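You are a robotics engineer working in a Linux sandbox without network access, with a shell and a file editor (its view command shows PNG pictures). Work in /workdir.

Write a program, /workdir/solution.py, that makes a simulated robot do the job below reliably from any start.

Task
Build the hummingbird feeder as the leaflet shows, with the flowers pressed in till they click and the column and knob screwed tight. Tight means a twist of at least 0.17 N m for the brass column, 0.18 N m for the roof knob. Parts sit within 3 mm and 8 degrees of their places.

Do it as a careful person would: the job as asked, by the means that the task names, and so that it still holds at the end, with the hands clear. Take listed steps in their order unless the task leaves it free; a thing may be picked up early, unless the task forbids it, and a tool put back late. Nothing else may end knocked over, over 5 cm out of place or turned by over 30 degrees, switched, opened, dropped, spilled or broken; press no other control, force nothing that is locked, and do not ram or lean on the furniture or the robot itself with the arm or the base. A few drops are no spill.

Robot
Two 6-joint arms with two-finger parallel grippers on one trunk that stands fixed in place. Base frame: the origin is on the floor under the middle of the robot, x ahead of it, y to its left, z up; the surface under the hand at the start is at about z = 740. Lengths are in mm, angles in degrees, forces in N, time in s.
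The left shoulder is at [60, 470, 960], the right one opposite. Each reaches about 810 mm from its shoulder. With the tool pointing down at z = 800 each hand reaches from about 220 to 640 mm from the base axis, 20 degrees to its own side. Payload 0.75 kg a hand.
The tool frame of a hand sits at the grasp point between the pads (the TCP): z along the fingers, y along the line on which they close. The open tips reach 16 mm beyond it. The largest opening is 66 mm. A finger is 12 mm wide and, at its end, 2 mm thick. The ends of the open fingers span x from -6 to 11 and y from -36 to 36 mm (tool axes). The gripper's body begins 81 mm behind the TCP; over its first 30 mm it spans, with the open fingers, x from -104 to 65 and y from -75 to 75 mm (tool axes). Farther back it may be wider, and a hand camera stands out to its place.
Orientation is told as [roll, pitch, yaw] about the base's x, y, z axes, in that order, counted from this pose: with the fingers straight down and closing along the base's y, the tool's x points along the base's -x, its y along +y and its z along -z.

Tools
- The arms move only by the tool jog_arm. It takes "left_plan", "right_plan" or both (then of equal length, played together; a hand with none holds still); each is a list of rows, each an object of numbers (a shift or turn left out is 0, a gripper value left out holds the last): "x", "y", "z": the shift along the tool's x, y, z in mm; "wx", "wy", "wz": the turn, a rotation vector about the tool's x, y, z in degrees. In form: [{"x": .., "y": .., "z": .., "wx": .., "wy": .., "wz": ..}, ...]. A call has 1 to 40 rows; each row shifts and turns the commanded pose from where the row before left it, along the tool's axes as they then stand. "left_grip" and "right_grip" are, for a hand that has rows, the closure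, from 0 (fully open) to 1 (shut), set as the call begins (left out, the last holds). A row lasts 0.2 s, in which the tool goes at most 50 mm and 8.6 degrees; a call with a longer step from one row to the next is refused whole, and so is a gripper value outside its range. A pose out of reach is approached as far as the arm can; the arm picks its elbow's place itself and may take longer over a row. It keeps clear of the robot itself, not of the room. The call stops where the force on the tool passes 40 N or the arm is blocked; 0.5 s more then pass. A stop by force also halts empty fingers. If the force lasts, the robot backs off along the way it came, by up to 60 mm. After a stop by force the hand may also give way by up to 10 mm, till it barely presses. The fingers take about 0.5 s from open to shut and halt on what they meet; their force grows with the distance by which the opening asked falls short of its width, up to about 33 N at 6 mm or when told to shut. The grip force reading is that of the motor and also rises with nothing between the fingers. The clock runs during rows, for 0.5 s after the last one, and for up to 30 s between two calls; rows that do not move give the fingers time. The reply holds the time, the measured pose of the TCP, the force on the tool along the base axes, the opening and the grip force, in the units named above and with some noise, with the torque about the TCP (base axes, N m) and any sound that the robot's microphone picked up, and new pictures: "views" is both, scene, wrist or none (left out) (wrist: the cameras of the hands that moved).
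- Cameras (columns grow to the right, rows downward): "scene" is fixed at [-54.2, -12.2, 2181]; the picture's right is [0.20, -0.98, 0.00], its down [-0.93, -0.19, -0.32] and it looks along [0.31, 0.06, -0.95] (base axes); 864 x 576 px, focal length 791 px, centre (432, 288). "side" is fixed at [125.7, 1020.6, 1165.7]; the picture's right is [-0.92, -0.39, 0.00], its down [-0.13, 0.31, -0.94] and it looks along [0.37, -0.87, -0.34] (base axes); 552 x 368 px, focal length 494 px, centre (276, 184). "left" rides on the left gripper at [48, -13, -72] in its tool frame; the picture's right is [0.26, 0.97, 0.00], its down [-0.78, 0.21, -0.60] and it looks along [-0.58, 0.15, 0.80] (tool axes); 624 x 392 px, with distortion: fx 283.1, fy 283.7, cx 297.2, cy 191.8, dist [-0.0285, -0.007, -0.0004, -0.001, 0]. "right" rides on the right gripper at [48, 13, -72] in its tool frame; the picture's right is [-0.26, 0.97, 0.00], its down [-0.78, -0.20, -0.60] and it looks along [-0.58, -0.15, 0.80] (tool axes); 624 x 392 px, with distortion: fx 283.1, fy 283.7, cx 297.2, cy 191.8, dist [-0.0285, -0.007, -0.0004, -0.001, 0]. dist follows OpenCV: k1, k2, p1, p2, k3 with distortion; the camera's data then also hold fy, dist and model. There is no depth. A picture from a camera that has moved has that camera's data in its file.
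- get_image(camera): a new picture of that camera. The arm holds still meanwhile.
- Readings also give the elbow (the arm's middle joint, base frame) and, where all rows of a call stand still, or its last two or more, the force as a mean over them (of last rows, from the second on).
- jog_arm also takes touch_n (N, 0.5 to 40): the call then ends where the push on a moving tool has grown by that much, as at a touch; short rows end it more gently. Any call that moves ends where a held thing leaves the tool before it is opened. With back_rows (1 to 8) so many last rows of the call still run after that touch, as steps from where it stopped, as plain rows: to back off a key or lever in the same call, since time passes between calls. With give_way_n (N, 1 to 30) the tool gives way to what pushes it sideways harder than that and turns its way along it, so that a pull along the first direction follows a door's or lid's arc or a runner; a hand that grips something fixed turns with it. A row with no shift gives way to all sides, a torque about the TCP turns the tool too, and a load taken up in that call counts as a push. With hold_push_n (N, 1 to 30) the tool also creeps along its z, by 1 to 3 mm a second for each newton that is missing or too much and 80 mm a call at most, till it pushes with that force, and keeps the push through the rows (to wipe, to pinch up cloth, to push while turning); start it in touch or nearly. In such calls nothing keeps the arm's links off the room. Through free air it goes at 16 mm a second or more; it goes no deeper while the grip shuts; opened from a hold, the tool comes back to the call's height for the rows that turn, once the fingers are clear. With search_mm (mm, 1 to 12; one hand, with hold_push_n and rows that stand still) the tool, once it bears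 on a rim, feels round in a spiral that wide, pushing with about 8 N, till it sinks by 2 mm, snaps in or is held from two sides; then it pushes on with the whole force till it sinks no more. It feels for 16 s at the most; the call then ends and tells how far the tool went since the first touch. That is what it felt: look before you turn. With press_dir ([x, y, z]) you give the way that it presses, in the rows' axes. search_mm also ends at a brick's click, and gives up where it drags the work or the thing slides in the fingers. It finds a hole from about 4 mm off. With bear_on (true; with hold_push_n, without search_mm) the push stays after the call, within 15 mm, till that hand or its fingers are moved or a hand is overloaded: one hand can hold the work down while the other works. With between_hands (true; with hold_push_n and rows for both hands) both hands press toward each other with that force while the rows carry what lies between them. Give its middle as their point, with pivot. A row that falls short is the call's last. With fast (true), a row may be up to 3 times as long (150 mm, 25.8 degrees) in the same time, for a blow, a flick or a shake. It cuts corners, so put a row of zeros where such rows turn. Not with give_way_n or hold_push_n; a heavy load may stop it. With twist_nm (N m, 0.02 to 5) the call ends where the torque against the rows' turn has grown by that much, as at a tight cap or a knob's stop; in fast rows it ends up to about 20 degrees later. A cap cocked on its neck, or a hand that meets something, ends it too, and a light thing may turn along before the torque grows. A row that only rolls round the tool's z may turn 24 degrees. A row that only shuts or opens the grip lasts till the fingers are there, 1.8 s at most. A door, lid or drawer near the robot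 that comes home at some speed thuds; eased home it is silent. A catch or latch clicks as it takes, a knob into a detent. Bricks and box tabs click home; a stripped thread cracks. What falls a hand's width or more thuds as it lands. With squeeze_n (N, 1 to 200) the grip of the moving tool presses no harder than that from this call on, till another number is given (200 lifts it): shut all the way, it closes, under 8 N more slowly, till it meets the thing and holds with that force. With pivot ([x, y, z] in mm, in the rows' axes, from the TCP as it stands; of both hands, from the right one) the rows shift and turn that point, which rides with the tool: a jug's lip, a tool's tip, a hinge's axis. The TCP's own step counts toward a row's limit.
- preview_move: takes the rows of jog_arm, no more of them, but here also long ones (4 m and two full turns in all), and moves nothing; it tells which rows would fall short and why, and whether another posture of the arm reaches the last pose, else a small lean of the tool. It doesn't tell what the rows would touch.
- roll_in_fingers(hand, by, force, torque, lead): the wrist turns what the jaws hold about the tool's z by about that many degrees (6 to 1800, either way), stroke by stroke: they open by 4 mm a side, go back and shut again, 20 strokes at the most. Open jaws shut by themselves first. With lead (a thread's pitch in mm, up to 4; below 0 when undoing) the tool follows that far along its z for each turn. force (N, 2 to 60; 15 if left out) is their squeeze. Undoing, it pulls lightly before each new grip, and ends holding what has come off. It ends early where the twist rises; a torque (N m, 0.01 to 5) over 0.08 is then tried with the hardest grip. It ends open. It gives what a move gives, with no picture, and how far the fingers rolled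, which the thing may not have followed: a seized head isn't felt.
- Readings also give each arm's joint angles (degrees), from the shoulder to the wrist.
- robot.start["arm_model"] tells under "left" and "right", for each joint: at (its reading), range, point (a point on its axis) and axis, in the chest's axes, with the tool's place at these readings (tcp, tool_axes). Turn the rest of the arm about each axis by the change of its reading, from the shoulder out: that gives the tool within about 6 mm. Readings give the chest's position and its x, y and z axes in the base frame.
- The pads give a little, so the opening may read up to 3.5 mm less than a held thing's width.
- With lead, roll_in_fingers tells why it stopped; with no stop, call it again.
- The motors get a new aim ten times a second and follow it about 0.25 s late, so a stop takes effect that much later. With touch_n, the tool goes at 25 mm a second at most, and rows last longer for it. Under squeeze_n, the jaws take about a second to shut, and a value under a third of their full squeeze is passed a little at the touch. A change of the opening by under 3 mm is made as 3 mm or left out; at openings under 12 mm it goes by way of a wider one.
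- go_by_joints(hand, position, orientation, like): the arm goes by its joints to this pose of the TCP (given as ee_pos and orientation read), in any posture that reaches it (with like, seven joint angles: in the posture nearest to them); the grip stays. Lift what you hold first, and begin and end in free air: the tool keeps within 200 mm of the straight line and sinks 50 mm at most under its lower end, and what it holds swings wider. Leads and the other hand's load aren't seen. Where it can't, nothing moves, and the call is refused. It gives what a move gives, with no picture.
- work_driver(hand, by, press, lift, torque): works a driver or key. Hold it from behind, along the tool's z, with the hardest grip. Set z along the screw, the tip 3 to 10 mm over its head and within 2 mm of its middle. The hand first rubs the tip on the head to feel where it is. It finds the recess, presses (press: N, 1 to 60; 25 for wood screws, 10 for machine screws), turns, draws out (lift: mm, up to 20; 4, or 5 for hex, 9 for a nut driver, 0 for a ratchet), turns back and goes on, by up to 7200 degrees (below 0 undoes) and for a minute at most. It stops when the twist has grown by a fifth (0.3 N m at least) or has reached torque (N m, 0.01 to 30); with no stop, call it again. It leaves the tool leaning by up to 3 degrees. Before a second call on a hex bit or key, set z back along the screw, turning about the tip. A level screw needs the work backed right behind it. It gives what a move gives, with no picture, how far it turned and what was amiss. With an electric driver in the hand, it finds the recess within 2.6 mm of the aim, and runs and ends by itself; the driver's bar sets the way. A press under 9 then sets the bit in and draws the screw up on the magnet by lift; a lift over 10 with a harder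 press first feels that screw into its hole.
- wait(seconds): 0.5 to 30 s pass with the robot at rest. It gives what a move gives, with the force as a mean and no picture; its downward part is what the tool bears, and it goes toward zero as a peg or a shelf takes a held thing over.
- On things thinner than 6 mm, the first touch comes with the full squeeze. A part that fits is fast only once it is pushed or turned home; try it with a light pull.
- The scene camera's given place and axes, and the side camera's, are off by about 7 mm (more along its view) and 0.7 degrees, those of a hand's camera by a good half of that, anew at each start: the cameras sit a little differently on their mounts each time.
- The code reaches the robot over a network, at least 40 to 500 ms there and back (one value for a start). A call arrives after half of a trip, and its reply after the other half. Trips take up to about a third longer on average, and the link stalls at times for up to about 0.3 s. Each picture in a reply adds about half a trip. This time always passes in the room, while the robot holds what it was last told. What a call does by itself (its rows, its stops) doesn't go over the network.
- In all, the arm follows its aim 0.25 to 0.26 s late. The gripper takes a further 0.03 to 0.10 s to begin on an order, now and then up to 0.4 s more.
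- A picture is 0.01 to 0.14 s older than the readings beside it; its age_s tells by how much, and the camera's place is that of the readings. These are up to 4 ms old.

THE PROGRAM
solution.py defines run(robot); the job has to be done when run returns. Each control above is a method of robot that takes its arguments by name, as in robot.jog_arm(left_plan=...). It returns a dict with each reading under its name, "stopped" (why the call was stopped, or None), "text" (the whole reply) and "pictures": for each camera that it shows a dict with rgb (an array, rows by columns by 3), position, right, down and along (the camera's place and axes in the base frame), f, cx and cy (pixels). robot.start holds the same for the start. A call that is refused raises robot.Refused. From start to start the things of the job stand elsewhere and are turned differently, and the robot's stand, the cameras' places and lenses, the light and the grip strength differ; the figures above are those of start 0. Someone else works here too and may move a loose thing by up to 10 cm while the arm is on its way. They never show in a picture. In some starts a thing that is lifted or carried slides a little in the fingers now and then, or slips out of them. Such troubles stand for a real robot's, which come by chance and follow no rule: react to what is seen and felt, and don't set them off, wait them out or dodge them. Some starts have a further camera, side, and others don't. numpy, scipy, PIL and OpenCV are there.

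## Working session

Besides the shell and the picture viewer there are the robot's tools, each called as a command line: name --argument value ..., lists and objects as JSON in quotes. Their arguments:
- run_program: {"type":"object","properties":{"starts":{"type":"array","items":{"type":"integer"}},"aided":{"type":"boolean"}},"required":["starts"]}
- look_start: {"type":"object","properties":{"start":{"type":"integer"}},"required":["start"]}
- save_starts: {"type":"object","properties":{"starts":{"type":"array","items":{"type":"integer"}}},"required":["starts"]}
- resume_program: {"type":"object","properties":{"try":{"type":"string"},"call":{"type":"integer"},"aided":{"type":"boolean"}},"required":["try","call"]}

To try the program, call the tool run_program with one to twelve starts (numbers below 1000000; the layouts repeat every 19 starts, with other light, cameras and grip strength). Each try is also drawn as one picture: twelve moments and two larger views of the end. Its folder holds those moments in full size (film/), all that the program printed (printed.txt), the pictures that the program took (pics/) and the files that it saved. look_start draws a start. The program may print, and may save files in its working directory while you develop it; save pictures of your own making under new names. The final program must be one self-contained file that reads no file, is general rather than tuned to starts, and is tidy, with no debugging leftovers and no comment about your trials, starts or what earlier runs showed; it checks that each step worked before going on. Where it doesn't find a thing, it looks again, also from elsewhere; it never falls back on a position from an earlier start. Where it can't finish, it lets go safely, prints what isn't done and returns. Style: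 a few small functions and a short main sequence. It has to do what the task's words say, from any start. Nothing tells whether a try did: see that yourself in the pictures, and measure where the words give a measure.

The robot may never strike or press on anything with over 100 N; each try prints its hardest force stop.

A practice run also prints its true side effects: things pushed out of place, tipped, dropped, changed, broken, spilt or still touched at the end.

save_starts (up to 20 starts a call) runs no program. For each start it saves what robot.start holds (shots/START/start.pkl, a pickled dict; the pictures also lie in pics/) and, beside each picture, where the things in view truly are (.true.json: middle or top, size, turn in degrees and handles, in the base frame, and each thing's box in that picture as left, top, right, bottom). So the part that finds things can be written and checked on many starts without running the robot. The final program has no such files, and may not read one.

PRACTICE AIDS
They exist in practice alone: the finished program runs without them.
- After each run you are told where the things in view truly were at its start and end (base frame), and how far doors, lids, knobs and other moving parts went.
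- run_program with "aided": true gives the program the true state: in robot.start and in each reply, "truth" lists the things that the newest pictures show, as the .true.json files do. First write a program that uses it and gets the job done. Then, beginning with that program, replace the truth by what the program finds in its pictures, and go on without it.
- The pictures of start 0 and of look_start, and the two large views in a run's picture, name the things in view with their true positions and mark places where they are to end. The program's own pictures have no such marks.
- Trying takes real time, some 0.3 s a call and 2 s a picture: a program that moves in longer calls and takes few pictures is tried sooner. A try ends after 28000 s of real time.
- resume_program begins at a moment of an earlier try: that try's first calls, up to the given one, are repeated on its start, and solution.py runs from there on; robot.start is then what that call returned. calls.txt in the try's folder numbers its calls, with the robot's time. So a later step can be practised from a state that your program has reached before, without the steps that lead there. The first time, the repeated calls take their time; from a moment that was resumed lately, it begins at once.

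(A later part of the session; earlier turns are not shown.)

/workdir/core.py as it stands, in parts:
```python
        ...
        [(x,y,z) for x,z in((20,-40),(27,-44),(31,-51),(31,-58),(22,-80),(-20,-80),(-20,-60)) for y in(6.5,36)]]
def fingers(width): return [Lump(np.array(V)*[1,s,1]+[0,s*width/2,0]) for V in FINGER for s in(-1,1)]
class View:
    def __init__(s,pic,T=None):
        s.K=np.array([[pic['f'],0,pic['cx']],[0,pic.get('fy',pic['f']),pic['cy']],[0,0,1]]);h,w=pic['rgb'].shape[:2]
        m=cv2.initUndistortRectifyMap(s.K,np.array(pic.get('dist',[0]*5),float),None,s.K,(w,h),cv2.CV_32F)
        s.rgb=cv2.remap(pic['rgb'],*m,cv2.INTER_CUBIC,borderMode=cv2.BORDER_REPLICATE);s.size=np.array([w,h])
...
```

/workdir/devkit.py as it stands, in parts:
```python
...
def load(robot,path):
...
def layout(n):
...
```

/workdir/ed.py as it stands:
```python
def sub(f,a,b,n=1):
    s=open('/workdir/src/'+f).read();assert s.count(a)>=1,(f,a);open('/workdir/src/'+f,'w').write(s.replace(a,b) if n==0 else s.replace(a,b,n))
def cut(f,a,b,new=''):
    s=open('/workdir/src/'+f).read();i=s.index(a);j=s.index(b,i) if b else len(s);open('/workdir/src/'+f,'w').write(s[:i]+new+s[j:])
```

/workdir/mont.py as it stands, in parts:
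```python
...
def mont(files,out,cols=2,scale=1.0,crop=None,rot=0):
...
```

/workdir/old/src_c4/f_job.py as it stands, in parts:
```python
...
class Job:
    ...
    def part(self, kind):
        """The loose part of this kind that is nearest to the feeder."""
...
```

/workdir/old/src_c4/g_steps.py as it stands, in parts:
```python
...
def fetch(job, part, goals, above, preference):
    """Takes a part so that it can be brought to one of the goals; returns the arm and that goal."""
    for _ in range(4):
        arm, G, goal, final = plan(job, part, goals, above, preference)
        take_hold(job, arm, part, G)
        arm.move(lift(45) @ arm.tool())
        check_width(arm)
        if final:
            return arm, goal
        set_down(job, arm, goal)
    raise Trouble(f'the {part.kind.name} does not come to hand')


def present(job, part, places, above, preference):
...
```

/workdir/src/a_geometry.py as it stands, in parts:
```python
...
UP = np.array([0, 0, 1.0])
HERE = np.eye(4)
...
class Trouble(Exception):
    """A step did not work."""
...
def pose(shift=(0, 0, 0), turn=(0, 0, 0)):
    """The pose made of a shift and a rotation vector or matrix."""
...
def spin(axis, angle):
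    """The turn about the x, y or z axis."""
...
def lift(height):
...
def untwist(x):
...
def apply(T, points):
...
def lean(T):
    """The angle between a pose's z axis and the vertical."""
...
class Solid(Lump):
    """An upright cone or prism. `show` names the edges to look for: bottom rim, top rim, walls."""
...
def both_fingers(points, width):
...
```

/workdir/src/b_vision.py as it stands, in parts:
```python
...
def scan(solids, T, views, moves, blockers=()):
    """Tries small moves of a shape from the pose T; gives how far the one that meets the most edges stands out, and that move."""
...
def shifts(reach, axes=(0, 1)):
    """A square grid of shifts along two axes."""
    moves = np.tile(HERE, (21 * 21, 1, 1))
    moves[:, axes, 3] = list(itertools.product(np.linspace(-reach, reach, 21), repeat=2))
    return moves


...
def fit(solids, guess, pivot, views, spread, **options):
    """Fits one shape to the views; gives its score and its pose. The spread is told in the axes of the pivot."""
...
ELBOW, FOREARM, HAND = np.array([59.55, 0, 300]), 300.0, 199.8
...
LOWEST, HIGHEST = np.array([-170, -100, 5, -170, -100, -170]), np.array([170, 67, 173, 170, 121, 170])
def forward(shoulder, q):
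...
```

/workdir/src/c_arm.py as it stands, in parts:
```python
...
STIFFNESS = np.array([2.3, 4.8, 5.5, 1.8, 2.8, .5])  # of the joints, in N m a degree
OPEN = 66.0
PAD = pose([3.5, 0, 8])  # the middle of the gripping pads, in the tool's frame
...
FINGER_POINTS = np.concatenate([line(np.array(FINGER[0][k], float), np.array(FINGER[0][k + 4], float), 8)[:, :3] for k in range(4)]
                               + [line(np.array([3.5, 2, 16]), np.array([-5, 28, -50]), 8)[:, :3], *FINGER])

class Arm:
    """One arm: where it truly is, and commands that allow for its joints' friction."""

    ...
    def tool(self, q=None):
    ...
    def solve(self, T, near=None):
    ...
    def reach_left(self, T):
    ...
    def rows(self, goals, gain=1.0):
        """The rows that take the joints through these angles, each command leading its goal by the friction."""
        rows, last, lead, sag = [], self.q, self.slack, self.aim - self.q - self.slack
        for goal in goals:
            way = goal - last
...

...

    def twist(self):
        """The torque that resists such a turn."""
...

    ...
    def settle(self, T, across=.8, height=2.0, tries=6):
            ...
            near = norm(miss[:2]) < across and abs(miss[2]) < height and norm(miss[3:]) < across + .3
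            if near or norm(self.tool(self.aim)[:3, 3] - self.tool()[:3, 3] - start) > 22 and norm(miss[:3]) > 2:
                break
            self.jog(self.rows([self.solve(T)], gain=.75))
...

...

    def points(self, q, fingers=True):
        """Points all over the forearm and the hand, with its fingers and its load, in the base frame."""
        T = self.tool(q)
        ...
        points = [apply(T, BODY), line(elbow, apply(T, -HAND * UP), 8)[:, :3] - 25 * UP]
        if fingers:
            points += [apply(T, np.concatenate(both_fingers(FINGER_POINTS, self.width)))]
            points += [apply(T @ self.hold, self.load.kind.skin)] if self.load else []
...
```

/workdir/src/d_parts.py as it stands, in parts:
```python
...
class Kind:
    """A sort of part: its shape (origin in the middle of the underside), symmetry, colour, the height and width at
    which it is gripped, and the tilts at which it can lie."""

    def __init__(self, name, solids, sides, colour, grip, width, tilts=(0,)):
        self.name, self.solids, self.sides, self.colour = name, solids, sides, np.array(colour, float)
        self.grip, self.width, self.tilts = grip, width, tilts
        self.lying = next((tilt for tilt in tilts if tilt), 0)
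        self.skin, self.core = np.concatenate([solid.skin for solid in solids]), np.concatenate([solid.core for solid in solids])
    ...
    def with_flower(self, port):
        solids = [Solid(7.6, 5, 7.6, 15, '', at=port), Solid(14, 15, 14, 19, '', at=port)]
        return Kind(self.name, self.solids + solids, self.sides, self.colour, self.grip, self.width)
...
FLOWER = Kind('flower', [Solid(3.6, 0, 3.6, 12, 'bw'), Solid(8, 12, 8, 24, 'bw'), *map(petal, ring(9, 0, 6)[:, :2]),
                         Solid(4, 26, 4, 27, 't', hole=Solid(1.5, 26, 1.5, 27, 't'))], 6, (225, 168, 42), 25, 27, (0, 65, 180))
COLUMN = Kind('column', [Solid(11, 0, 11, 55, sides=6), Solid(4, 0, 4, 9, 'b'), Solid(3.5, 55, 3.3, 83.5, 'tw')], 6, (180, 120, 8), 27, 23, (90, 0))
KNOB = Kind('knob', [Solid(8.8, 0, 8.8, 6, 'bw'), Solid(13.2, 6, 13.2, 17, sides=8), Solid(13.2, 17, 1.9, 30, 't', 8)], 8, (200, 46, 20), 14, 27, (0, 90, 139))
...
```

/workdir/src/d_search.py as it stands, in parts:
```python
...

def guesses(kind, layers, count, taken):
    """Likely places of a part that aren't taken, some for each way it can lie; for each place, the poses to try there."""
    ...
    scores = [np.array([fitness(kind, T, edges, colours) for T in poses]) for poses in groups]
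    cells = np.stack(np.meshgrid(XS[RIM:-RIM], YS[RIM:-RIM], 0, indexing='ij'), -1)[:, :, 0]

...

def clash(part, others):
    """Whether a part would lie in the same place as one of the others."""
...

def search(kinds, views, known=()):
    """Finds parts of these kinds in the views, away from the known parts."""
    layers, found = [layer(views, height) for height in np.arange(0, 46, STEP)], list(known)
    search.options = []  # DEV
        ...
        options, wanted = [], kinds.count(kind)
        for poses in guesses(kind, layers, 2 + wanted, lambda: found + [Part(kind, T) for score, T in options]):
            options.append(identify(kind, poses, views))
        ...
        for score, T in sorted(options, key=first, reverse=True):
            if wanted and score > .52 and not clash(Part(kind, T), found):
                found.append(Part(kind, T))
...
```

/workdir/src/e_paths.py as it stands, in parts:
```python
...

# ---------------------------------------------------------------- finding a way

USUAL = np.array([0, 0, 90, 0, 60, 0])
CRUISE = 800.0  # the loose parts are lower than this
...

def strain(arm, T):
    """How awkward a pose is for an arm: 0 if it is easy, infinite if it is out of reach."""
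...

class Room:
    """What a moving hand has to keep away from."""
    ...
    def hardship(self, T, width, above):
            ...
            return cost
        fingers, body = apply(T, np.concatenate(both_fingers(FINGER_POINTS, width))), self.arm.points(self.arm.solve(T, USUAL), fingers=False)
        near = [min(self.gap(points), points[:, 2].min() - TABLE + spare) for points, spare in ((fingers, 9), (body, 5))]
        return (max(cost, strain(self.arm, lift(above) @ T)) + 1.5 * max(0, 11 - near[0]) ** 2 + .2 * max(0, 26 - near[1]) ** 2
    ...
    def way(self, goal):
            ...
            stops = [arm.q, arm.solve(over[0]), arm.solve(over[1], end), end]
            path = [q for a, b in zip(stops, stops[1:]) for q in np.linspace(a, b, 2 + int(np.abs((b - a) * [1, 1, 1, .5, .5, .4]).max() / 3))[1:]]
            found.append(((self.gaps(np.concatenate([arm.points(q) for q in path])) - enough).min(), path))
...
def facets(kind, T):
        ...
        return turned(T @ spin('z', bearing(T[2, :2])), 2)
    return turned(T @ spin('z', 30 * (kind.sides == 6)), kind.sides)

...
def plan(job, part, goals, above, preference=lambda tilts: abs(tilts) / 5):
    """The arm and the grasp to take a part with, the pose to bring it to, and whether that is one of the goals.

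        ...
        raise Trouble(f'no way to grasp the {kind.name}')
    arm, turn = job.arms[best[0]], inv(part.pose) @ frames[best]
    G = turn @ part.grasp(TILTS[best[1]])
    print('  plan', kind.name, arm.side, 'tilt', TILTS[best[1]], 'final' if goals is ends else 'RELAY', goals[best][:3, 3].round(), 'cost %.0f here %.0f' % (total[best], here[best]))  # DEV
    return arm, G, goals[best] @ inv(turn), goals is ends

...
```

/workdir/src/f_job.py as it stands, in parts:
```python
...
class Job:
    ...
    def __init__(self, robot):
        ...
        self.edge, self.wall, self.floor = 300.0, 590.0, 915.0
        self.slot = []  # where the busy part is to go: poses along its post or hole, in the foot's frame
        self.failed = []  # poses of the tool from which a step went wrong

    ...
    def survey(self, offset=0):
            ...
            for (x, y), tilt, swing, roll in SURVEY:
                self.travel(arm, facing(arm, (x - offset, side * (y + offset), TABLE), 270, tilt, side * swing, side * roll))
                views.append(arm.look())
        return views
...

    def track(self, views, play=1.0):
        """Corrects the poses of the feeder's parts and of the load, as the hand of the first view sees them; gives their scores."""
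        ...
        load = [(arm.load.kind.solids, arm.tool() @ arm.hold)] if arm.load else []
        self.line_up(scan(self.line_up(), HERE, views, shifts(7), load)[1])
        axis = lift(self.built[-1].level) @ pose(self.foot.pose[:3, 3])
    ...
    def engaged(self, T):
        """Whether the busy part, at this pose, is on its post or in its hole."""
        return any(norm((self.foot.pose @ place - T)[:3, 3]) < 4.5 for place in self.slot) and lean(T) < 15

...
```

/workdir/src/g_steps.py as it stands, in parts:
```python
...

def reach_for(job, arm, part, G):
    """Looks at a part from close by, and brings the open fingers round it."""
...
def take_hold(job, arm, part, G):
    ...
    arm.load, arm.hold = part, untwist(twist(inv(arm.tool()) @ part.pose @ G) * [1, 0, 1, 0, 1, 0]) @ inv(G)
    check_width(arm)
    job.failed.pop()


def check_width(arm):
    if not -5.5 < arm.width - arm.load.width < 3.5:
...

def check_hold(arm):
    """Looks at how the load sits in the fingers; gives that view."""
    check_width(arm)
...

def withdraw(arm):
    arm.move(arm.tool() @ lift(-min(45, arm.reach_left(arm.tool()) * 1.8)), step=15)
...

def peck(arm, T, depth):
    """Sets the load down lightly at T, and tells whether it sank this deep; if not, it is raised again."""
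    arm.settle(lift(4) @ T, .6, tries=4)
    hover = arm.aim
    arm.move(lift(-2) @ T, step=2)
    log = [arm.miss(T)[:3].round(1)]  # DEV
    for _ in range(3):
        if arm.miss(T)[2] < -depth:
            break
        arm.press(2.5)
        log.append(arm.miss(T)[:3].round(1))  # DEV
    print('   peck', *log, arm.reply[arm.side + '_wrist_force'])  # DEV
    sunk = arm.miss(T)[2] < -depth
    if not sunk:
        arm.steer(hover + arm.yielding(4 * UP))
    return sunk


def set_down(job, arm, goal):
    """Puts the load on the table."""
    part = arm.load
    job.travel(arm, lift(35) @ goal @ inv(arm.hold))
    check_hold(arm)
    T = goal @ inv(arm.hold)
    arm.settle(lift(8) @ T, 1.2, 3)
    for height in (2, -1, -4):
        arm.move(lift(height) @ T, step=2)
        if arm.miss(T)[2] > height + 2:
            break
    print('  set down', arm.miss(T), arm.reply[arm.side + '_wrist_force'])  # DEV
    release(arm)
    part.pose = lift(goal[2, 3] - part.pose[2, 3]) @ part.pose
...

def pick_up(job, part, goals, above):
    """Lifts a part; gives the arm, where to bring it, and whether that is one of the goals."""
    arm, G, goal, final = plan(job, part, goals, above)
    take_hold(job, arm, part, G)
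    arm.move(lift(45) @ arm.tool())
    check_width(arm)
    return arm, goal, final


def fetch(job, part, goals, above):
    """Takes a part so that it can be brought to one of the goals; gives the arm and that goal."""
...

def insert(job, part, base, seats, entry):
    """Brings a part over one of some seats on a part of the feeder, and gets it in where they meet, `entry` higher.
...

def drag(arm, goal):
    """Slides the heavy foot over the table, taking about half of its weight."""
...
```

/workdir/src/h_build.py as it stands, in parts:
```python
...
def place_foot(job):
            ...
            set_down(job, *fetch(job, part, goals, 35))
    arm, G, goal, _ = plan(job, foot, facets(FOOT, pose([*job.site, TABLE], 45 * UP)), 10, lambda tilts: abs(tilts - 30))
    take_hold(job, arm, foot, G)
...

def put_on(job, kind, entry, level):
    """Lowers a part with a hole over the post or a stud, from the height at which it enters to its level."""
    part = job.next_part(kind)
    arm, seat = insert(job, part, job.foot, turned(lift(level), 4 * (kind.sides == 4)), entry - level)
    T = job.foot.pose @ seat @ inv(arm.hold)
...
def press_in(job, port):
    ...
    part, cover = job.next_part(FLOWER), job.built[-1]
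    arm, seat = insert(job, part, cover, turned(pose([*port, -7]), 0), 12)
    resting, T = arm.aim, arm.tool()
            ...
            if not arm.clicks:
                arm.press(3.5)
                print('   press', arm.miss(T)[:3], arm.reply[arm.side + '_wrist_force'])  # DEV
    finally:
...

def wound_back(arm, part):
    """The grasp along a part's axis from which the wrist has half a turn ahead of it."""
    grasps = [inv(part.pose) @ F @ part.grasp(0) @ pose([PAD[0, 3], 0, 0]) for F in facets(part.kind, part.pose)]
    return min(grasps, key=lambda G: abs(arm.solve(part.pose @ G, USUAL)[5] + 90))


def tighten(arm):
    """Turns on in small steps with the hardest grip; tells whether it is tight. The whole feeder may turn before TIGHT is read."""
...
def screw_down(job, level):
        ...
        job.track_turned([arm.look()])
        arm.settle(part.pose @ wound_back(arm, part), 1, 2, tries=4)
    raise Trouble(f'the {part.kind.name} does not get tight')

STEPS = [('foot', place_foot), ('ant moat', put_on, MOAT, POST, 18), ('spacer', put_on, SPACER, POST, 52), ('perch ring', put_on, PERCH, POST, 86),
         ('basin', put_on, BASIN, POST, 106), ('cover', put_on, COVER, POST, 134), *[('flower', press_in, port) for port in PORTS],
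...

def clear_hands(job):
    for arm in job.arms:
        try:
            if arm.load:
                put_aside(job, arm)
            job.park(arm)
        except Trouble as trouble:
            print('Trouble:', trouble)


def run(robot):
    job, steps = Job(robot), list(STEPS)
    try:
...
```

```bash
cd /workdir; sed -i 's/score > .52 and/score > .55 and/' src/d_search.py; cat > t16.py <<'EOF'
from sw import *
from mont import mont
job=J(17);P=search(KINDS,job.views);ims=[]
print([(t['name'],t['centre'][:2]) for t in layout(17) if 'flower' in t['name'] or 'column' in t['name']])
print([(p.kind.name,p.middle().round()) for p in P if p.kind in (FLOWER,COLUMN)])
for k in (COLUMN,FLOWER):
    p=search([k],job.views,P)[0];ims.append(crops(job.views,k,p.pose,6,(110,90),3)[...,::-1].copy())
mont(ims,'v/m.png',1)
EOF
python3 t16.py
```

```text
[('feeder flower', [343.0, -342.0]), ('feeder flower', [345.0, -535.0]), ('feeder flower', [309.0, -402.0]), ('feeder flower', [416.0, -403.0]), ('brass column', [440.0, -455.0])]
[('column', array([ 445., -451.,  761.])), ('flower', array([ 347., -339.,  755.])), ('flower', array([ 350., -531.,  756.])), ('flower', array([ 420., -400.,  764.])), ('flower', array([ 313., -399.,  755.]))]Traceback (most recent call last):
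  File "/workdir/t16.py", line 7, in <module>
    p=search([k],job.views,P)[0];ims.append(crops(job.views,k,p.pose,6,(110,90),3)[...,::-1].copy())
      ~~~~~~~~~~~~~~~~~~~~~~~^^^
IndexError: list index out of range
```

View /workdir/v/m.png

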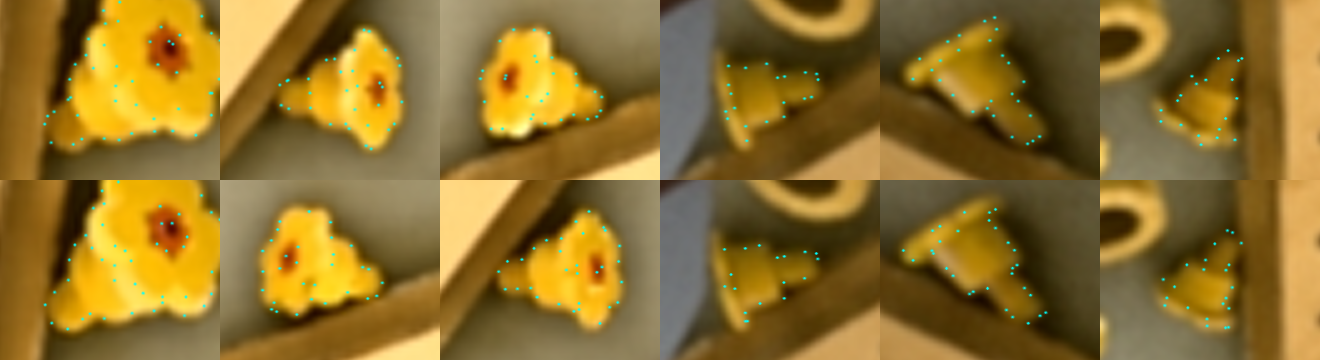

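```bash
cd /workdir; python3 - <<'EOF'
import numpy as np,glob
np.set_printoptions(precision=1,suppress=True,linewidth=200)
T=np.concatenate([np.loadtxt(f'runs/041_start{n}/trace.txt') for n in (2,5,14,7)])
T=T[np.abs(T[:,16])<7]
print(np.percentile(T[:,8:14]-T[:,2:8],[.3,2,50,98,99.7],axis=0))
print(np.percentile(T[:,2:8],[0,.3,2,50,98,99.7,100],axis=0))
EOF
python3 - <<'EOF'
from ed import *
# ---- vision
sub('b_vision.py','''    moves = np.tile(HERE, (21 * 21, 1, 1))
    moves[:, axes, 3] = list(itertools.product(np.linspace(-reach, reach, 21), repeat=2))''','''    steps = np.linspace(-reach, reach, max(21, reach * 4 // 3 + 1))
    moves = np.tile(HERE, (len(steps) ** 2, 1, 1))
    moves[:, axes, 3] = list(itertools.product(steps, repeat=2))''')
sub('d_search.py','def clash(','''def refit(kind, T, pivot, view, axes, spread, tips=(0,)):
    """Fits a part that may have shifted along two axes of a pivot, and tipped about its y axis; gives the score and the pose."""
    starts = []
    for yaw, tip in itertools.product((0, 15, -15, 30) if kind.sides > 4 else (0,), tips):
        guess, tipped = T @ spin('z', yaw), pivot @ spin('y', tip) @ inv(pivot)
        contrast, move = scan(kind.solids, tipped @ guess, [view], pivot @ shifts(7, axes) @ inv(pivot))
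        starts.append((contrast - abs(tip) / 600, guess, twist(inv(pivot) @ move @ tipped @ pivot)))
    fits = []
    for _, guess, start in [(0, T, 0)] + sorted(starts, key=first)[-5:]:
        score, found = fit(kind.solids, guess, pivot, [view], spread, start=start)
        fits.append((score - .015 * norm(twist(inv(pivot) @ found @ inv(guess) @ pivot) / spread), score, found))
    return max(fits, key=first)[1:]


def clash(''')
# ---- parts
sub('d_parts.py',"""    which it is gripped, and the tilts at which it can lie.\"\"\"

    def __init__(self, name, solids, sides, colour, grip, width, tilts=(0,)):""","""    which it is gripped, the tilts at which it can lie, and the turns that bring a pair of its faces across y.\"\"\"

    def __init__(self, name, solids, sides, colour, grip, width, tilts=(0,), faces=None):""")
sub('d_parts.py',"        self.lying =","        self.faces = faces or np.arange(0, 360, 360 / (sides or 24))\n        self.lying =")
sub('d_parts.py',"25, 27, (0, 65, 180))","25, 27, (0, 65, 180), range(15, 360, 30))")
sub('d_parts.py',"27, 23, (90, 0))","27, 23, (90, 0), range(30, 360, 60))")
sub('d_parts.py',"Solid(7.6, 5, 7.6, 15, '', at=port), Solid(14, 15, 14, 19, '', at=port)","Solid(8, 5, 8, 17, '', at=port), Solid(14, 17, 14, 20, '', at=port)")
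# ---- arm
sub('c_arm.py',"self.q, self.slack, self.aim - self.q - self.slack\n","self.q, self.slack, np.clip(self.aim - self.q - self.slack, -SAG, SAG)\n")
sub('c_arm.py',"OPEN = 66.0","SAG = np.array([1, 3, 3, 2, 2, 2])  # the most by which they give way to gravity\nOPEN = 66.0")
sub('c_arm.py','''            if near or norm(self.tool(self.aim)[:3, 3] - self.tool()[:3, 3] - start) > 22 and norm(miss[:3]) > 2:
''','''            landed = miss[2] > height and self.force()[2] > 9
            if near or landed or norm(self.tool(self.aim)[:3, 3] - self.tool()[:3, 3] - start) > 22 and norm(miss[:3]) > 2:
''')
sub('c_arm.py','    def twist(self):','''    def force(self):
        return self.reply[self.side + '_wrist_force']

    def twist(self):''')
# ---- paths
cut('e_paths.py','def strain(','class Room','''def steady(q):
    """Whether the wrist is well away from being straight and from the shoulder's axis, where small moves take large turns."""
    wrist = apply(forward(0 * UP, q), -HAND * UP)
    return q[4] > 15 and abs(q[3]) < 100 and norm(wrist[:2]) > 110


def strain(arm, T):
    """How awkward a pose is for an arm: 0 if it is easy, infinite if it is out of reach."""
    spare = arm.reach_left(T)
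    if spare < 7 or T[2, 2] > -.3:
        return np.inf
    q = arm.solve(T, USUAL)
    if (q < LOWEST).any() or (q > HIGHEST).any() or not steady(q):
        return np.inf
    return max(0, 45 - spare) ** 2 / 60 + max(0, 35 - q[4]) + max(0, abs(q[5]) - 60) / 10 + max(0, abs(q[3]) - 45) / 10


''')
sub('e_paths.py','''            path = [q for a, b''','''            if (height or any(pulls)) and not all(map(steady, stops[1:3])):
                continue
            path = [q for a, b''')
sub('e_paths.py',"    return turned(T @ spin('z', 30 * (kind.sides == 6)), kind.sides)","    return [T @ spin('z', angle) for angle in kind.faces]")
sub('e_paths.py','''"""The arm and the grasp to take a part with, the pose to bring it to, and whether that is one of the goals.''','''"""The arm and the grasp to take a part with, the pose to bring the tool to, and whether the part is at a goal then.''')
sub('e_paths.py','''    arm, turn = job.arms[best[0]], inv(part.pose) @ frames[best]
    G = turn @ part.grasp(TILTS[best[1]])
''','''    arm, grasp = job.arms[best[0]], part.grasp(TILTS[best[1]])
''')
sub('e_paths.py',"return arm, G, goals[best] @ inv(turn), goals is ends","return arm, frames[best] @ grasp, goals[best] @ grasp, goals is ends")
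EOF
```

```text
[[ -1.4  -3.2 -22.8  -2.7  -4.7  -9.7]
 [ -0.7  -2.6  -2.3  -1.2  -1.   -1.6]
 [ -0.   -0.3  -0.    0.1  -0.    0.1]
 [  0.9   1.5   1.4   1.9   1.5   2.3]
 [  1.2  29.    2.3   4.9   2.2  15.6]]
[[ -88.1  -74.6   26.   -94.2  -36.4 -165.1]
 [ -86.1  -24.8   31.2  -75.5  -34.1 -155. ]
 [ -66.8  -16.9   40.3  -49.8   25.9 -114. ]
 [  -8.7   35.5   67.     1.2   66.7   -5.3]
 [  61.5   55.5  135.6   58.1  100.5  120.9]
 [  82.5   60.6  140.4   71.7  104.2  149.7]
 [  85.9   68.4  161.5   83.4  111.7  151.4]]
```

```bash
cd /workdir; python3 - <<'EOF'
from ed import *
sub('e_paths.py','"""The arm and the grasp to take a part with, the pose to bring the tool to, and whether the part is at a goal then.','"""The arm to take a part with, the tool\'s poses for taking it and for delivering it, and whether that is at one of the goals.')
cut('g_steps.py','def reach_for(','def check_width(','''def nearest(poses, T):
    """The pose that is turned most like T."""
    return min(poses, key=lambda other: norm((other - T)[:3, :3]))


def gripped_facet(part, T):
    return max(facets(part.kind, part.pose), key=lambda F: F[:3, 1] @ T[:3, 1])


def look_closely(job, arm, part):
    view, kind = arm.look(), part.kind
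    if part in job.built:
        return job.track([view])
    score, T = refit(kind, part.pose, pose(part.middle()), view, (0, 1), [4, 4, .7, .5, .5, 5])
    print('  seen', twist(inv(part.pose) @ T), round(score, 2), round(colour_match(kind, T, [view]), 2))  # DEV
    if score < .45 or colour_match(kind, T, [view]) < .12:
        raise Trouble(f'the {kind.name} is not where it was')
    part.pose = T


def reach_for(job, arm, part, T):
    """Looks at a part from close by, and brings the open fingers round it, at about the pose T; gives that pose as corrected."""
    job.busy, grasp = part, inv(gripped_facet(part, T)) @ T
    back = next((back for back in (65, 50, 40) if strain(arm, T @ lift(-back)) < np.inf), 30)
    job.park(arm.other)
    job.travel(arm, T @ lift(-back), opening=OPEN)
    look_closely(job, arm, part)
    T = gripped_facet(part, T) @ grasp
    roomy = part.kind.small and Room(job, arm, but=part).gap(apply(T, fingers(part.width + 20))) > 8
    job.failed.append(T)
    arm.move(T @ lift(-25), opening=part.width + (20 if roomy else 9))
    arm.settle(T @ lift(-25), 1.2, 4)
    arm.move(T @ lift(-14), step=6)
    arm.settle(T @ lift(-14), 1.5, 4)
    arm.move(T, step=5)
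    if norm(arm.settle(T, height=1.5)) > 6:
        raise Trouble(f'something keeps the fingers from the {part.kind.name}')
    return T


def take_hold(job, arm, part, T):
    """Grips a part; gives its pose in the tool's frame, as it was meant to be."""
    T = reach_for(job, arm, part, T)
    arm.grip(0)
    print('  gripped', arm.width, arm.miss(T)[:3])  # DEV
    hold = inv(T) @ part.pose
    arm.load, arm.hold, arm.clicks = part, untwist(twist(inv(arm.tool()) @ T) * [1, 0, 1, 0, 1, 0]) @ hold, 0
    check_width(arm)
    job.failed.pop()
    return hold


''')
cut('g_steps.py','def check_hold(','def withdraw(','''def check_hold(arm, least=.4):
    """Looks at how the load sits in the fingers; gives that view."""
    check_width(arm)
    view, pad = arm.look(), arm.tool() @ PAD
    score, T = refit(arm.load.kind, arm.tool() @ arm.hold, pad, view, (0, 2), [2, .3, 2, .5, 3, .5], tips=range(-32, 33, 8))
    print('  hold', twist(inv(pad) @ T @ inv(arm.hold) @ PAD), round(score, 2), arm.width)  # DEV
    if score < least:
        raise Trouble(f'the {arm.load.kind.name} has shifted in the fingers')
    arm.hold = inv(arm.tool()) @ T
    return view


''')
cut('g_steps.py','def peck(','def set_down(','''def peck(arm, T, depth):
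    """Sets the load down lightly at T; gives the height at which it came to rest. If it didn't sink this deep, it is raised again."""
    arm.settle(lift(4) @ T, .6, tries=4)
    hover = arm.aim
    arm.move(lift(-2) @ T, step=2)
    heights = [arm.miss(T)[2]]
    log = [arm.miss(T)[:3].round(1)]  # DEV
    while heights[-1] > -depth and (len(heights) < 4 or heights[-2] - heights[-1] > .7) and arm.force()[2] < 14:
        arm.press(2.5)
        heights.append(arm.miss(T)[2])
        log.append(arm.miss(T)[:3].round(1))  # DEV
    print('   peck', *log, arm.force())  # DEV
    check_width(arm)
    if heights[-1] > -depth:
        arm.steer(hover + arm.yielding(4 * UP))
    return heights[-1]


def feel_in(arm, T, depth):
    """Pecks round T in a spiral; tells whether the load went in."""
    arm.move(lift(6) @ T, step=4)
    rise = 0
    for k in range(10):
        height = peck(arm, pose(.5 * k ** .5 * spin('z', 137.5 * k)[:3, 0] + rise * UP) @ T, depth)
        rise += max(0, height)
        if height <= -depth or rise > 8:
            break
    return height <= -depth


''')
sub('g_steps.py','''    check_hold(arm)
    T = goal''','''    check_hold(arm, least=0)
    T = goal''')
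cut('g_steps.py','def pick_up(','def fetch(','''def pick_up(job, part, goals, above):
    """Lifts a part; gives the arm, where to bring it, and whether that is one of the goals."""
    arm, T, end, final = plan(job, part, goals, above)
    goal = end @ take_hold(job, arm, part, T)
    arm.move(lift(45) @ arm.tool())
    check_width(arm)
    return arm, goal, final


''')
cut('g_steps.py','def insert(','def drag(','''def insert(job, part, base, seats, entries, depth):
    """Brings a part over one of some seats on a part of the feeder, and gets it in this deep at each height where they meet.

    Gives the arm and the seat.
    """
    if job.engaged(part.pose):
        arm, T, _, _ = plan(job, part, [part.pose], 10)
        take_hold(job, arm, part, T)
        return arm, nearest(seats, inv(base.pose) @ part.pose)
    arm, goal = fetch(job, part, [lift(8) @ base.pose @ seat for seat in seats], entries[-1] + 28)
    seat = nearest(seats, inv(base.pose) @ goal)
    job.slot = [inv(job.foot.pose) @ base.pose @ lift(height) @ seat for height in [*range(0, entries[-1] - 4, 5), entries[-1]]]
    job.travel(arm, lift(entries[-1] + 36) @ base.pose @ seat @ inv(arm.hold))
    for _ in range(3):
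        views = [check_hold(arm)] + job.watch(arm.other, (base.pose @ seat)[:3, 3] + (entries[-1] + 10) * UP)
        job.shots = views  # DEV
        job.track(views)
        seat = nearest(seats, inv(base.pose) @ arm.tool() @ arm.hold)
        T = base.pose @ seat @ inv(arm.hold)
        arm.settle(lift(entries[-1] + 28) @ T, 1.2, 4)
        if all(feel_in(arm, lift(entry) @ T, depth) for entry in entries):
            return arm, seat
        arm.move(lift(entries[-1] + 36) @ T, step=5)
    raise Trouble(f'the {part.kind.name} does not go in')


''')
sub('g_steps.py',"arm.reply[arm.side + '_wrist_force']","arm.force()",0)
sub('h_build.py',"arm.reply[arm.side + '_wrist_force']","arm.force()",0)
sub('f_job.py','for place in self.slot) and lean(T) < 15','for place in self.slot[:-1]) and lean(T) < 15')
sub('f_job.py',"poses along its post or hole, in the foot's frame","poses up its post or hole and on top of that, in the foot's frame")
sub('f_job.py','def track(self, views, play=1.0):','def track(self, views, play=1.0, reach=7):')
sub('f_job.py','shifts(7), load)','shifts(reach), load)')
sub('c_arm.py','class Arm:','''def fingers(width):
    return np.concatenate(both_fingers(FINGER_POINTS, width))


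class Arm:''')
sub('c_arm.py','def points(self, q, fingers=True):','def points(self, q, whole=True):')
sub('c_arm.py','"""Points all over the forearm and the hand, with its fingers and its load, in the base frame."""','"""Points all over the forearm and the hand, in the base frame; the whole includes the fingers and the load."""')
sub('c_arm.py','''        if fingers:
            points += [apply(T, np.concatenate(both_fingers(FINGER_POINTS, self.width)))]''','''        if whole:
            points += [apply(T, fingers(self.width))]''')
sub('e_paths.py','''        fingers, body = apply(T, np.concatenate(both_fingers(FINGER_POINTS, width))), self.arm.points(self.arm.solve(T, USUAL), fingers=False)''','''        tips, body = apply(T, fingers(width)), self.arm.points(self.arm.solve(T, USUAL), whole=False)''')
sub('e_paths.py','((fingers, 9), (body, 5))','((tips, 9), (body, 5))')
cut('h_build.py',"    arm, G, goal, _ = plan(job, foot","def put_on(",'''    for _ in range(4):
        arm, T, end, _ = plan(job, foot, facets(FOOT, pose([*job.site, TABLE], 45 * UP)), 10, lambda tilts: abs(tilts - 30))
        drag(arm, end @ take_hold(job, arm, foot, T))
        release(arm)
        job.track([arm.look()] + job.look_at(arm.other, apply(foot.pose, 130 * UP), 120, [40]), reach=30)
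        if norm(foot.pose[:2, 3] - job.site) < 12:
            return
    raise Trouble('the foot is not at its site')


''')
sub('h_build.py','''def put_on(job, kind, entry, level):
    """Lowers a part with a hole over the post or a stud, from the height at which it enters to its level."""''','''def put_on(job, kind, level, entries=(STUD, POST)):
    """Lowers a part with a hole to its level, past the heights at which it meets a stud or the post."""''')
sub('h_build.py','4 * (kind.sides == 4)), entry - level)','4 * (kind.sides == 4)), [round(entry - level) for entry in entries], 3)')
sub('h_build.py','turned(pose([*port, -7]), 0), 12)','turned(pose([*port, -7]), 0), [12], 7)')
sub('h_build.py','''                arm.press(3.5)
''','''                check_width(arm)
                arm.press(3.5)
''')
cut('h_build.py','def wound_back(','def tighten(','''def wound_back(arm, part):
    """The tool's pose on a part's axis from which the wrist has half a turn ahead of it."""
    grasps = [F @ part.grasp(0) @ pose([PAD[0, 3], 0, 0]) for F in facets(part.kind, part.pose)]
    return min(grasps, key=lambda T: abs(arm.solve(T, USUAL)[5] + 90))


''')
sub('h_build.py','arm.settle(part.pose @ wound_back(arm, part), 1, 2, tries=4)','arm.settle(wound_back(arm, part), 1, 2, tries=4)')
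cut('h_build.py',"STEPS = [","\n\n# ----------",'''STEPS = [('foot', place_foot), ('ant moat', put_on, MOAT, 18), ('spacer', put_on, SPACER, 52), ('perch ring', put_on, PERCH, 86),
         ('basin', put_on, BASIN, 106), ('cover', put_on, COVER, 134), *[('flower', press_in, port) for port in PORTS],
         ('column', put_on, COLUMN, 160, [STUD]), ('screwing the column', screw_down, 154), ('roof', put_on, ROOF, 192, [221]),
         ('knob', put_on, KNOB, 233, [238]), ('screwing the knob', screw_down, 226)]
''')
cut('h_build.py','def clear_hands(','def run(','''def clear_hands(job):
    for _ in range(4):
        try:
            back_off(job)
            for arm in job.arms:
                job.park(arm)
            return
        except Trouble as trouble:
            print('Trouble:', trouble)


''')
EOF
sed -n '/def views_round/,$p' src/f_job.py
```

```text
    def views_round(self, point, distance, tilts):
        views = []
        for arm in self.arms:
            if norm((point - arm.shoulder)[:2]) < 760:
                self.park(arm.other)
                views += [view for tilt in tilts for view in self.look_at(arm, point, distance, [tilt, tilt + 10])]
        return views

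    def find_feeder(self):
        """Looks for the feeder round where it was."""
        views, solids = self.views_round(self.foot.middle(), 230, [35]), self.line_up()
        near = [pose([x, y, 0]) for x, y in itertools.product(range(-120, 121, 24), repeat=2)]
        near = sorted(((score, shift @ T) for T in near for score, shift in [scan(solids, T, views, shifts(15))]), key=first)[-3:]
        axis = self.foot.pose
        score, shift = max((fit(solids, T @ axis @ spin('z', yaw) @ inv(axis), T @ axis, views, [5, 5, .1, .1, .1, 8], sigmas=(5, 4, 3, 2, 1.5, 1, 1))
                            for score, T in near for yaw in range(-180, 180, 15) if abs(yaw) <= 45 or len(self.built) > 5), key=first)
        print('  found feeder', (shift @ axis)[:3, 3], twist(shift)[5].round(), round(score, 2))  # DEV
        if score > .35:
            self.line_up(shift)
        self.track(views)

    def find(self, part):
        """Looks for a part round where it was last, then all over the table."""
        others, middle = [other for other in self.loose + self.built if other is not part], np.r_[part.middle()[:2], TABLE]
        for look in (lambda: self.views_round(middle, 210, [0, 25]), self.survey, lambda: self.survey(20)):
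            views = look()
            self.shots = views  # DEV
            score, T = max((confirm(part.kind, self.foot.pose @ T, views) for T in self.slot), key=first, default=(0, None))
            print('  on the feeder?', round(score, 2))  # DEV
            if score > .4:
                part.pose = T
                return
            for found in search([part.kind], views, others):
                print('  found', part.kind.name, found.pose[:3, 3], round(lean(found.pose)), round(found.score, 2))  # DEV
                part.pose = found.pose
                return
        raise Trouble(f'the {part.kind.name} is nowhere to be seen')
```

```bash
cd /workdir; python3 - <<'EOF'
from ed import *
cut('f_job.py','    def views_round(','',new='''    def views_round(self, point, distance, angles):
        """Views of a point from each arm that is near enough, at these tilts and swings."""
        views = []
        for arm in self.arms:
            if norm((point - arm.shoulder)[:2]) < 760:
                self.park(arm.other)
                views += [view for tilt, side in angles for view in self.look_at(arm, point, distance, [tilt, tilt + 10], side)]
        return views

    def find_feeder(self):
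        """Looks for the feeder round where it was."""
        views, solids = self.views_round(self.foot.middle(), 230, [(35, 0)]), self.line_up()
        near = [pose([x, y, 0]) for x, y in itertools.product(range(-120, 121, 24), repeat=2)]
        near = sorted(((score, shift @ T) for T in near for score, shift in [scan(solids, T, views, shifts(15))]), key=first)[-3:]
        axis = self.foot.pose
        score, shift = max((fit(solids, T @ axis @ spin('z', yaw) @ inv(axis), T @ axis, views, [5, 5, .1, .1, .1, 8], sigmas=(5, 4, 3, 2, 1.5, 1, 1))
                            for score, T in near for yaw in range(-30, 31, 15)), key=first)
        print('  found feeder', (shift @ axis)[:3, 3], twist(shift)[5].round(), round(score, 2))  # DEV
        if score > .35:
            self.line_up(shift)
        self.track(views)

    def spot(self, part, views):
        """The pose of a part in these views, if they show it: in its slot, on the table, or astray on the cover."""
        score, T = max((confirm(part.kind, self.foot.pose @ T, views) for T in self.slot), key=first, default=(0, None))
        print('  on the feeder?', round(score, 2))  # DEV
        if score > .45:
            return T
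        others = [other for other in self.loose if other is not part]
        found = search([part.kind], views, others + self.built)
        for cover in (other for other in self.built if other.kind.flowers is not None and part.kind.small and not found):
            flowers = [Part(FLOWER, cover.pose @ seat) for seat in cover.kind.flowers]
            found = [stray for stray in search([part.kind], views, others + flowers, cover.level + 5)
                     if norm((stray.middle() - cover.middle())[:2]) < cover.kind.radius]
        print('  found', [(p.kind.name, p.pose[:3, 3], round(lean(p.pose)), round(p.score, 2)) for p in found], 'of', np.round([s for s, p in search.options], 2))  # DEV
        return lift(max(0, TABLE - 1 - found[0].points()[:, 2].min())) @ found[0].pose if found else None

    def find(self, part):
        """Looks for a part round where it was last, round the feeder, and all over the table."""
        places = [part.middle()] * int(norm((part.middle() - self.foot.middle())[:2]) > 60) + [self.built[-1].middle()]
        close = (self.views_round(place, 200, [(0, 0), (30, -45), (30, 45)]) for place in places)
        for views in itertools.chain(close, map(self.survey, (0, 20))):
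            self.shots = views  # DEV
            T = self.spot(part, views)
            if T is not None:
                part.pose = T
                return
        raise Trouble(f'the {part.kind.name} is nowhere to be seen')
''')
sub('f_job.py','''                self.travel(arm, facing(arm, (x - offset, side * (y + offset), TABLE), 270, tilt, side * swing, side * roll))
''','''                T = facing(arm, (x - offset, side * (y + offset), TABLE), 270, tilt, side * swing, side * roll)
                while Room(self, arm).gap(apply(T, fingers(OPEN))) < 30:
                    T = T @ lift(-20)
                self.travel(arm, T)
''')
sub('d_search.py','def guesses(kind, layers, count, taken):','def guesses(kind, layers, height, count, taken):')
sub('d_search.py','YS[RIM:-RIM], 0, indexing','YS[RIM:-RIM], height, indexing')
sub('d_search.py','''def search(kinds, views, known=()):
    """Finds parts of these kinds in the views, away from the known parts."""
    layers, found = [layer(views, height) for height in np.arange(0, 46, STEP)], list(known)''','''def search(kinds, views, known=(), height=0):
    """Finds parts of these kinds that lie at this height over the table, away from the known parts."""
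    layers, found = [layer(views, height + rise) for rise in np.arange(0, 46, STEP)], list(known)''')
sub('d_search.py','guesses(kind, layers, 2 + wanted','guesses(kind, layers, height, 2 + wanted')
EOF
grep -n "with_flower" -A4 src/*.py
```

```text
src/d_parts.py:19:    def with_flower(self, port):
src/d_parts.py-20-        solids = [Solid(8, 5, 8, 17, '', at=port), Solid(14, 17, 14, 20, '', at=port)]
src/d_parts.py-21-        return Kind(self.name, self.solids + solids, self.sides, self.colour, self.grip, self.width)
src/d_parts.py-22-
src/d_parts.py-23-    def resting(self, tilt, yaw):
--
src/h_build.py:65:            cover.kind = cover.kind.with_flower(port)
src/h_build.py-66-    arm.steer(resting)
src/h_build.py-67-    release(arm)
src/h_build.py-68-    if not arm.clicks:
src/h_build.py-69-        raise Trouble('the flower does not click')
```

```bash
cd /workdir; python3 - <<'EOF'
from ed import *
sub('f_job.py','''        for cover in (other for other in self.built if other.kind.flowers is not None and part.kind.small and not found):
            flowers = [Part(FLOWER, cover.pose @ seat) for seat in cover.kind.flowers]
''','''        cover = next((other for other in self.built if other.kind.name == 'cover'), None)
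        if cover and part.kind.small and not found:
            flowers = [Part(FLOWER, cover.pose @ seat) for seat in self.flowers]
''')
sub('f_job.py',"        self.failed = []  #","        self.flowers = []  # the poses of those that have clicked, in the cover's frame\n        self.failed = []  #")
sub('h_build.py',"            cover.kind = cover.kind.with_flower(port)\n","            job.flowers.append(seat)\n            cover.kind = cover.kind.with_flower(port)\n")
EOF
cat t4.py; ls /tmp/job*.pkl
```

```text
from sw import *
def mk(n):
    old=J(n);job=Job.__new__(Job);job.arms=old.arms;parts=found(n);job.foot=parts[0];job.built=parts[:1];job.loose=parts[1:];job.clutter=clutter(old.views,parts);job.floor=CRUISE;job.failed=[]
    job.edge=min(p.middle()[0] for p in parts)-20;job.wall=max(p.points()[:,0].max() for p in parts)+20
    return job
for n in sys.argv[1:]:
    if os.path.exists(f'/tmp/job{n}.pkl'): job=load(None,f'/tmp/job{n}.pkl')
    else:
        job=mk(int(n));job.robot=type('R',(),dict(n=0,clock=0))();job.views=None
        for a in job.arms: a.robot=job.robot
        os.chdir('/tmp');save(job,'x');os.rename('state_x.pkl',f'job{n}.pkl');os.chdir('/workdir')
    print('== start',n,round(job.edge),round(job.wall));f=job.foot
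    def go(p,goals,above):
        t=time.time()
        for k in range(4):
            arm,G,goal,final=plan(job,p,goals,above);p.pose=goal
            if final: break
        if time.time()-t>4: print('   t',round(time.time()-t))
    job.site=building_site(job)
    for p in job.loose:
        if leeway(job,p.kind,p.middle()[:2],job.site[None])<0: print('  clear',p.middle().round(),end='');go(p,sum(rests(job,p,[p.kind.lying*(lean(p.pose)>25)]),[]),35)
    goal=pose([*job.site,f.pose[2,3]],(45+90*np.floor(bearing(f.pose[:,0])/90))*UP)
    plan(job,f,facets(FOOT,goal),10,lambda t:abs(t-30));f.pose=goal
    def on(kind,seats,above):
        p=job.next_part(kind);go(p,[lift(8)@f.pose@s for s in seats],above);p.pose=lift(-8)@p.pose;job.loose.remove(p);job.built.append(p)
    for kind,level in((MOAT,18),(SPACER,52),(PERCH,86),(BASIN,106),(COVER,134)): on(kind,turned(lift(level),kind.sides),POST-level+32)
    for at in PORTS: on(FLOWER,turned(pose([*at,127]),0),32)
    on(COLUMN,turned(lift(160),0),30);on(ROOF,turned(lift(192),0),49);on(KNOB,turned(lift(232),0),26)
/tmp/job0.pkl
/tmp/job11.pkl
/tmp/job14.pkl
/tmp/job16.pkl
/tmp/job17.pkl
/tmp/job3.pkl
/tmp/job5.pkl
/tmp/job6.pkl
/tmp/job7.pkl
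```

```bash
cd /workdir; cat > t4.py <<'EOF'
from sw import *
import e_paths
for a in sys.argv[1:]:
    job=load(None,f'runs/{a}/state_survey.pkl');job.flowers=[]
    if a==sys.argv[1]:
        for arm in job.arms:
            side=np.sign(arm.shoulder[1])
            print([(round(strain(arm,T)) if strain(arm,T)<1e9 else arm.solve(T,USUAL).round().tolist()) for off in (0,20,-15) for (x,y),tilt,swing,roll in SURVEY for T in [facing(arm,(x-off,side*(y+off),TABLE),270,tilt,side*swing,side*roll)]])
    print('==',a,round(job.edge),round(job.wall));f=job.foot
    def go(p,goals,above):
        for k in range(4):
            arm,T,end,final=plan(job,p,goals,above);p.pose=end@inv(T)@p.pose
            if final: break
    job.site=building_site(job)
    for p in job.loose:
        if leeway(job,p.kind,p.middle()[:2],job.site[None])<0: print('  clear',p.middle().round(),end='');go(p,sum(rests(job,p,[p.kind.lying*(lean(p.pose)>25)]),[]),35)
    arm,T,end,_=plan(job,f,facets(FOOT,pose([*job.site,TABLE],45*UP)),10,lambda t:abs(t-30));f.pose=end@inv(T)@f.pose
    def on(kind,seats,above):
        p=job.next_part(kind);go(p,[lift(8)@f.pose@s for s in seats],above);p.pose=lift(-8)@p.pose;job.loose.remove(p);job.built.append(p)
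    for kind,level in((MOAT,18),(SPACER,52),(PERCH,86),(BASIN,106),(COVER,134)): on(kind,turned(lift(level),kind.sides),POST-level+28)
    for at in PORTS: on(FLOWER,turned(pose([*at,127]),0),40)
    on(COLUMN,turned(lift(160),0),38);on(ROOF,turned(lift(192),0),57);on(KNOB,turned(lift(232),0),33)
EOF
(python3 t4.py 041_start1 041_start3 041_start6 041_start2 > /tmp/a.txt 2>&1 &  python3 t4.py 041_start16 041_start14 041_start5 041_start7 > /tmp/b.txt 2>&1; wait); head -2 /tmp/a.txt; tail -n +3 /tmp/a.txt /tmp/b.txt | sed -E 's/  plan (....)[a-z ]* (l|r)(eft|ight) tilt (-?[0-9]+) (final|RELAY) .* cost ([0-9]+) here ([0-9]+)/\1 \2\4 \5 \6\/\7;/; s/final //' | grep -v "^\[" | tr '\n' ' ' | sed 's/==/\n==/g' | cut -c1-700
```

```text
[0, 0, 0, 3, 0, 5, 3, 3, 0, 0, 0, 0, 3, 0, 5, 3, 3, 0, 0, 0, 0, 3, 0, 5, 3, 3, 0]
[0, 0, 0, 3, 0, 5, 3, 3, 0, 0, 0, 0, 3, 0, 5, 3, 3, 0, 0, 0, 0, 3, 0, 5, 3, 2, 0]

==> /tmp/a.txt <
== 
== 041_start1 266 580   site [460.07  11.01] -> [365.94  70.  ] [504. 621.] 53.0 room 112.0   clear [394. 131. 756.]flow l0 0/0;   clear [334.  46. 756.]flow l0 0/0; foot r30 0/0; ant  l45 25/9; spac l35 15/4; perc l0 0/0; basi l5 1/0; cove r25 6/1; flow r25 9/4; flow l0 1/1; flow l0 0/0; flow r-25 10/0; colu r55 15/0; roof r35 16/6; knob r30 14/5; 
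== 041_start3 308 634   site [425.79  51.88] -> [383.36  75.  ] [510. 634.] 5.0 room 81.0 foot l30 5/0; ant  l45 26/11; spac l35 11/1; perc l0 0/0; basi l0 0/0; cove r30 7/1; flow r40 20/12; flow l30 9/2; flow r-50 158/139; flow r20 7/3; colu r-65 48/30; roof r40 16/5; knob r50 64/54; 
== 041_start6 269 583   site [483.63  16.05] -> [333.65  35.  ] [514. 574.] 67.0 room 88.0   clear [373.  21. 755.]flow l0 0/0;   clear [292.   1. 755.]flow l0 0/0; foot l30 5/1; ant  l45 33/18; spac l35 19/8; perc l0 0/0; basi l0 0/0; cove r15 3/0; flow r15 7/4; flow l10 2/0; flow l0 0/0; flow r-30 11/0; colu r-55 174/160; roof r20 10/2; knob r-30 12/0; 
== 041_start2 314 626   site [514.17  44.4 ] -> [408.72  95.  ] [512. 664.] 80.0 room 113.0   clear [344. 102. 756.]spac l0 0/0;   clear [349. 172. 753.]flow l0 0/0; foot l30 6/2; ant  l45 28/13; spac l35 18/7; perc l0 0/0; basi l0 0/0; cove r40 12/4; flow l20 8/4; flow l15 6/3; flow l30 8/1; flow r-35 38/7; colu r50 10/0; roof r45 18/6; knob r45 18/9;  
==> /tmp/b.txt <
== 
== 041_start16 266 578   site [474.39  -2.86] -> [385.89  75.  ] [512. 635.] 47.0 room 117.0   clear [341. 118. 756.]ant  l0 0/0; foot r30 0/0; ant  l45 28/13; spac r35 13/5; perc l0 0/0; basi l0 1/1; cove r30 9/3; flow r40 18/10; flow l35 15/6; flow r-35 11/0; flow r-30 14/0; colu r-70 28/9; roof r40 18/8; knob r-40 16/0; 
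== 041_start14 269 578   site [459.24  11.4 ] -> [413.94  95.  ] [516. 667.] 80.0 room 133.0   clear [497. 154. 754.]basi l-5 5/4;   clear [385. 129. 757.]flow l0 0/0; foot l30 5/0; ant  l45 24/9; spac r35 12/2; perc l0 0/0; basi l-5 3/0; cove r35 15/5; flow l-5 1/0; flow l20 6/2; flow l15 8/5; flow l10 2/0; colu r65 20/1; roof r45 19/8; knob r45 21/12; 
== 041_start5 274 585   site [436.18 -38.58] -> [363.88 -60.  ] [611. 510.] 58.0 room 76.0   clear [306.  -8. 757.]knob r15 16/13;   clear [ 306. -131.  756.]flow r35 18/7; foot r30 4/0; ant  l-35 RELAY 65/0; ant  r45 20/5; spac l35 13/6; perc l25 10/5; basi l25 5/0; cove r0 0/0; flow r-20 85/74; flow l10 3/0; flow r0 0/0; flow r-5 1/0; colu r65 28/8; roof r5 1/0; knob r10 49/47; 
== 041_start7 268 578   site [442.04  58.57] -> [388.47  80.  ] [510. 641.] 49.0 room 118.0   clear [339. 130. 756.]flow l0 0/0;   clear [329.  58. 756.]flow l0 0/0; foot l30 5/0; ant  l45 32/16; spac r35 12/4; perc l0 0/0; basi l0 0/0; cove r30 9/3; flow l-10 5/3; flow l5 3/0; flow r-40 18/0; flow r-40 19/0; colu r-75 RELAY 86/27; colu r-70 19/0; roof r40 18/7; knob r40 29/21; 
```

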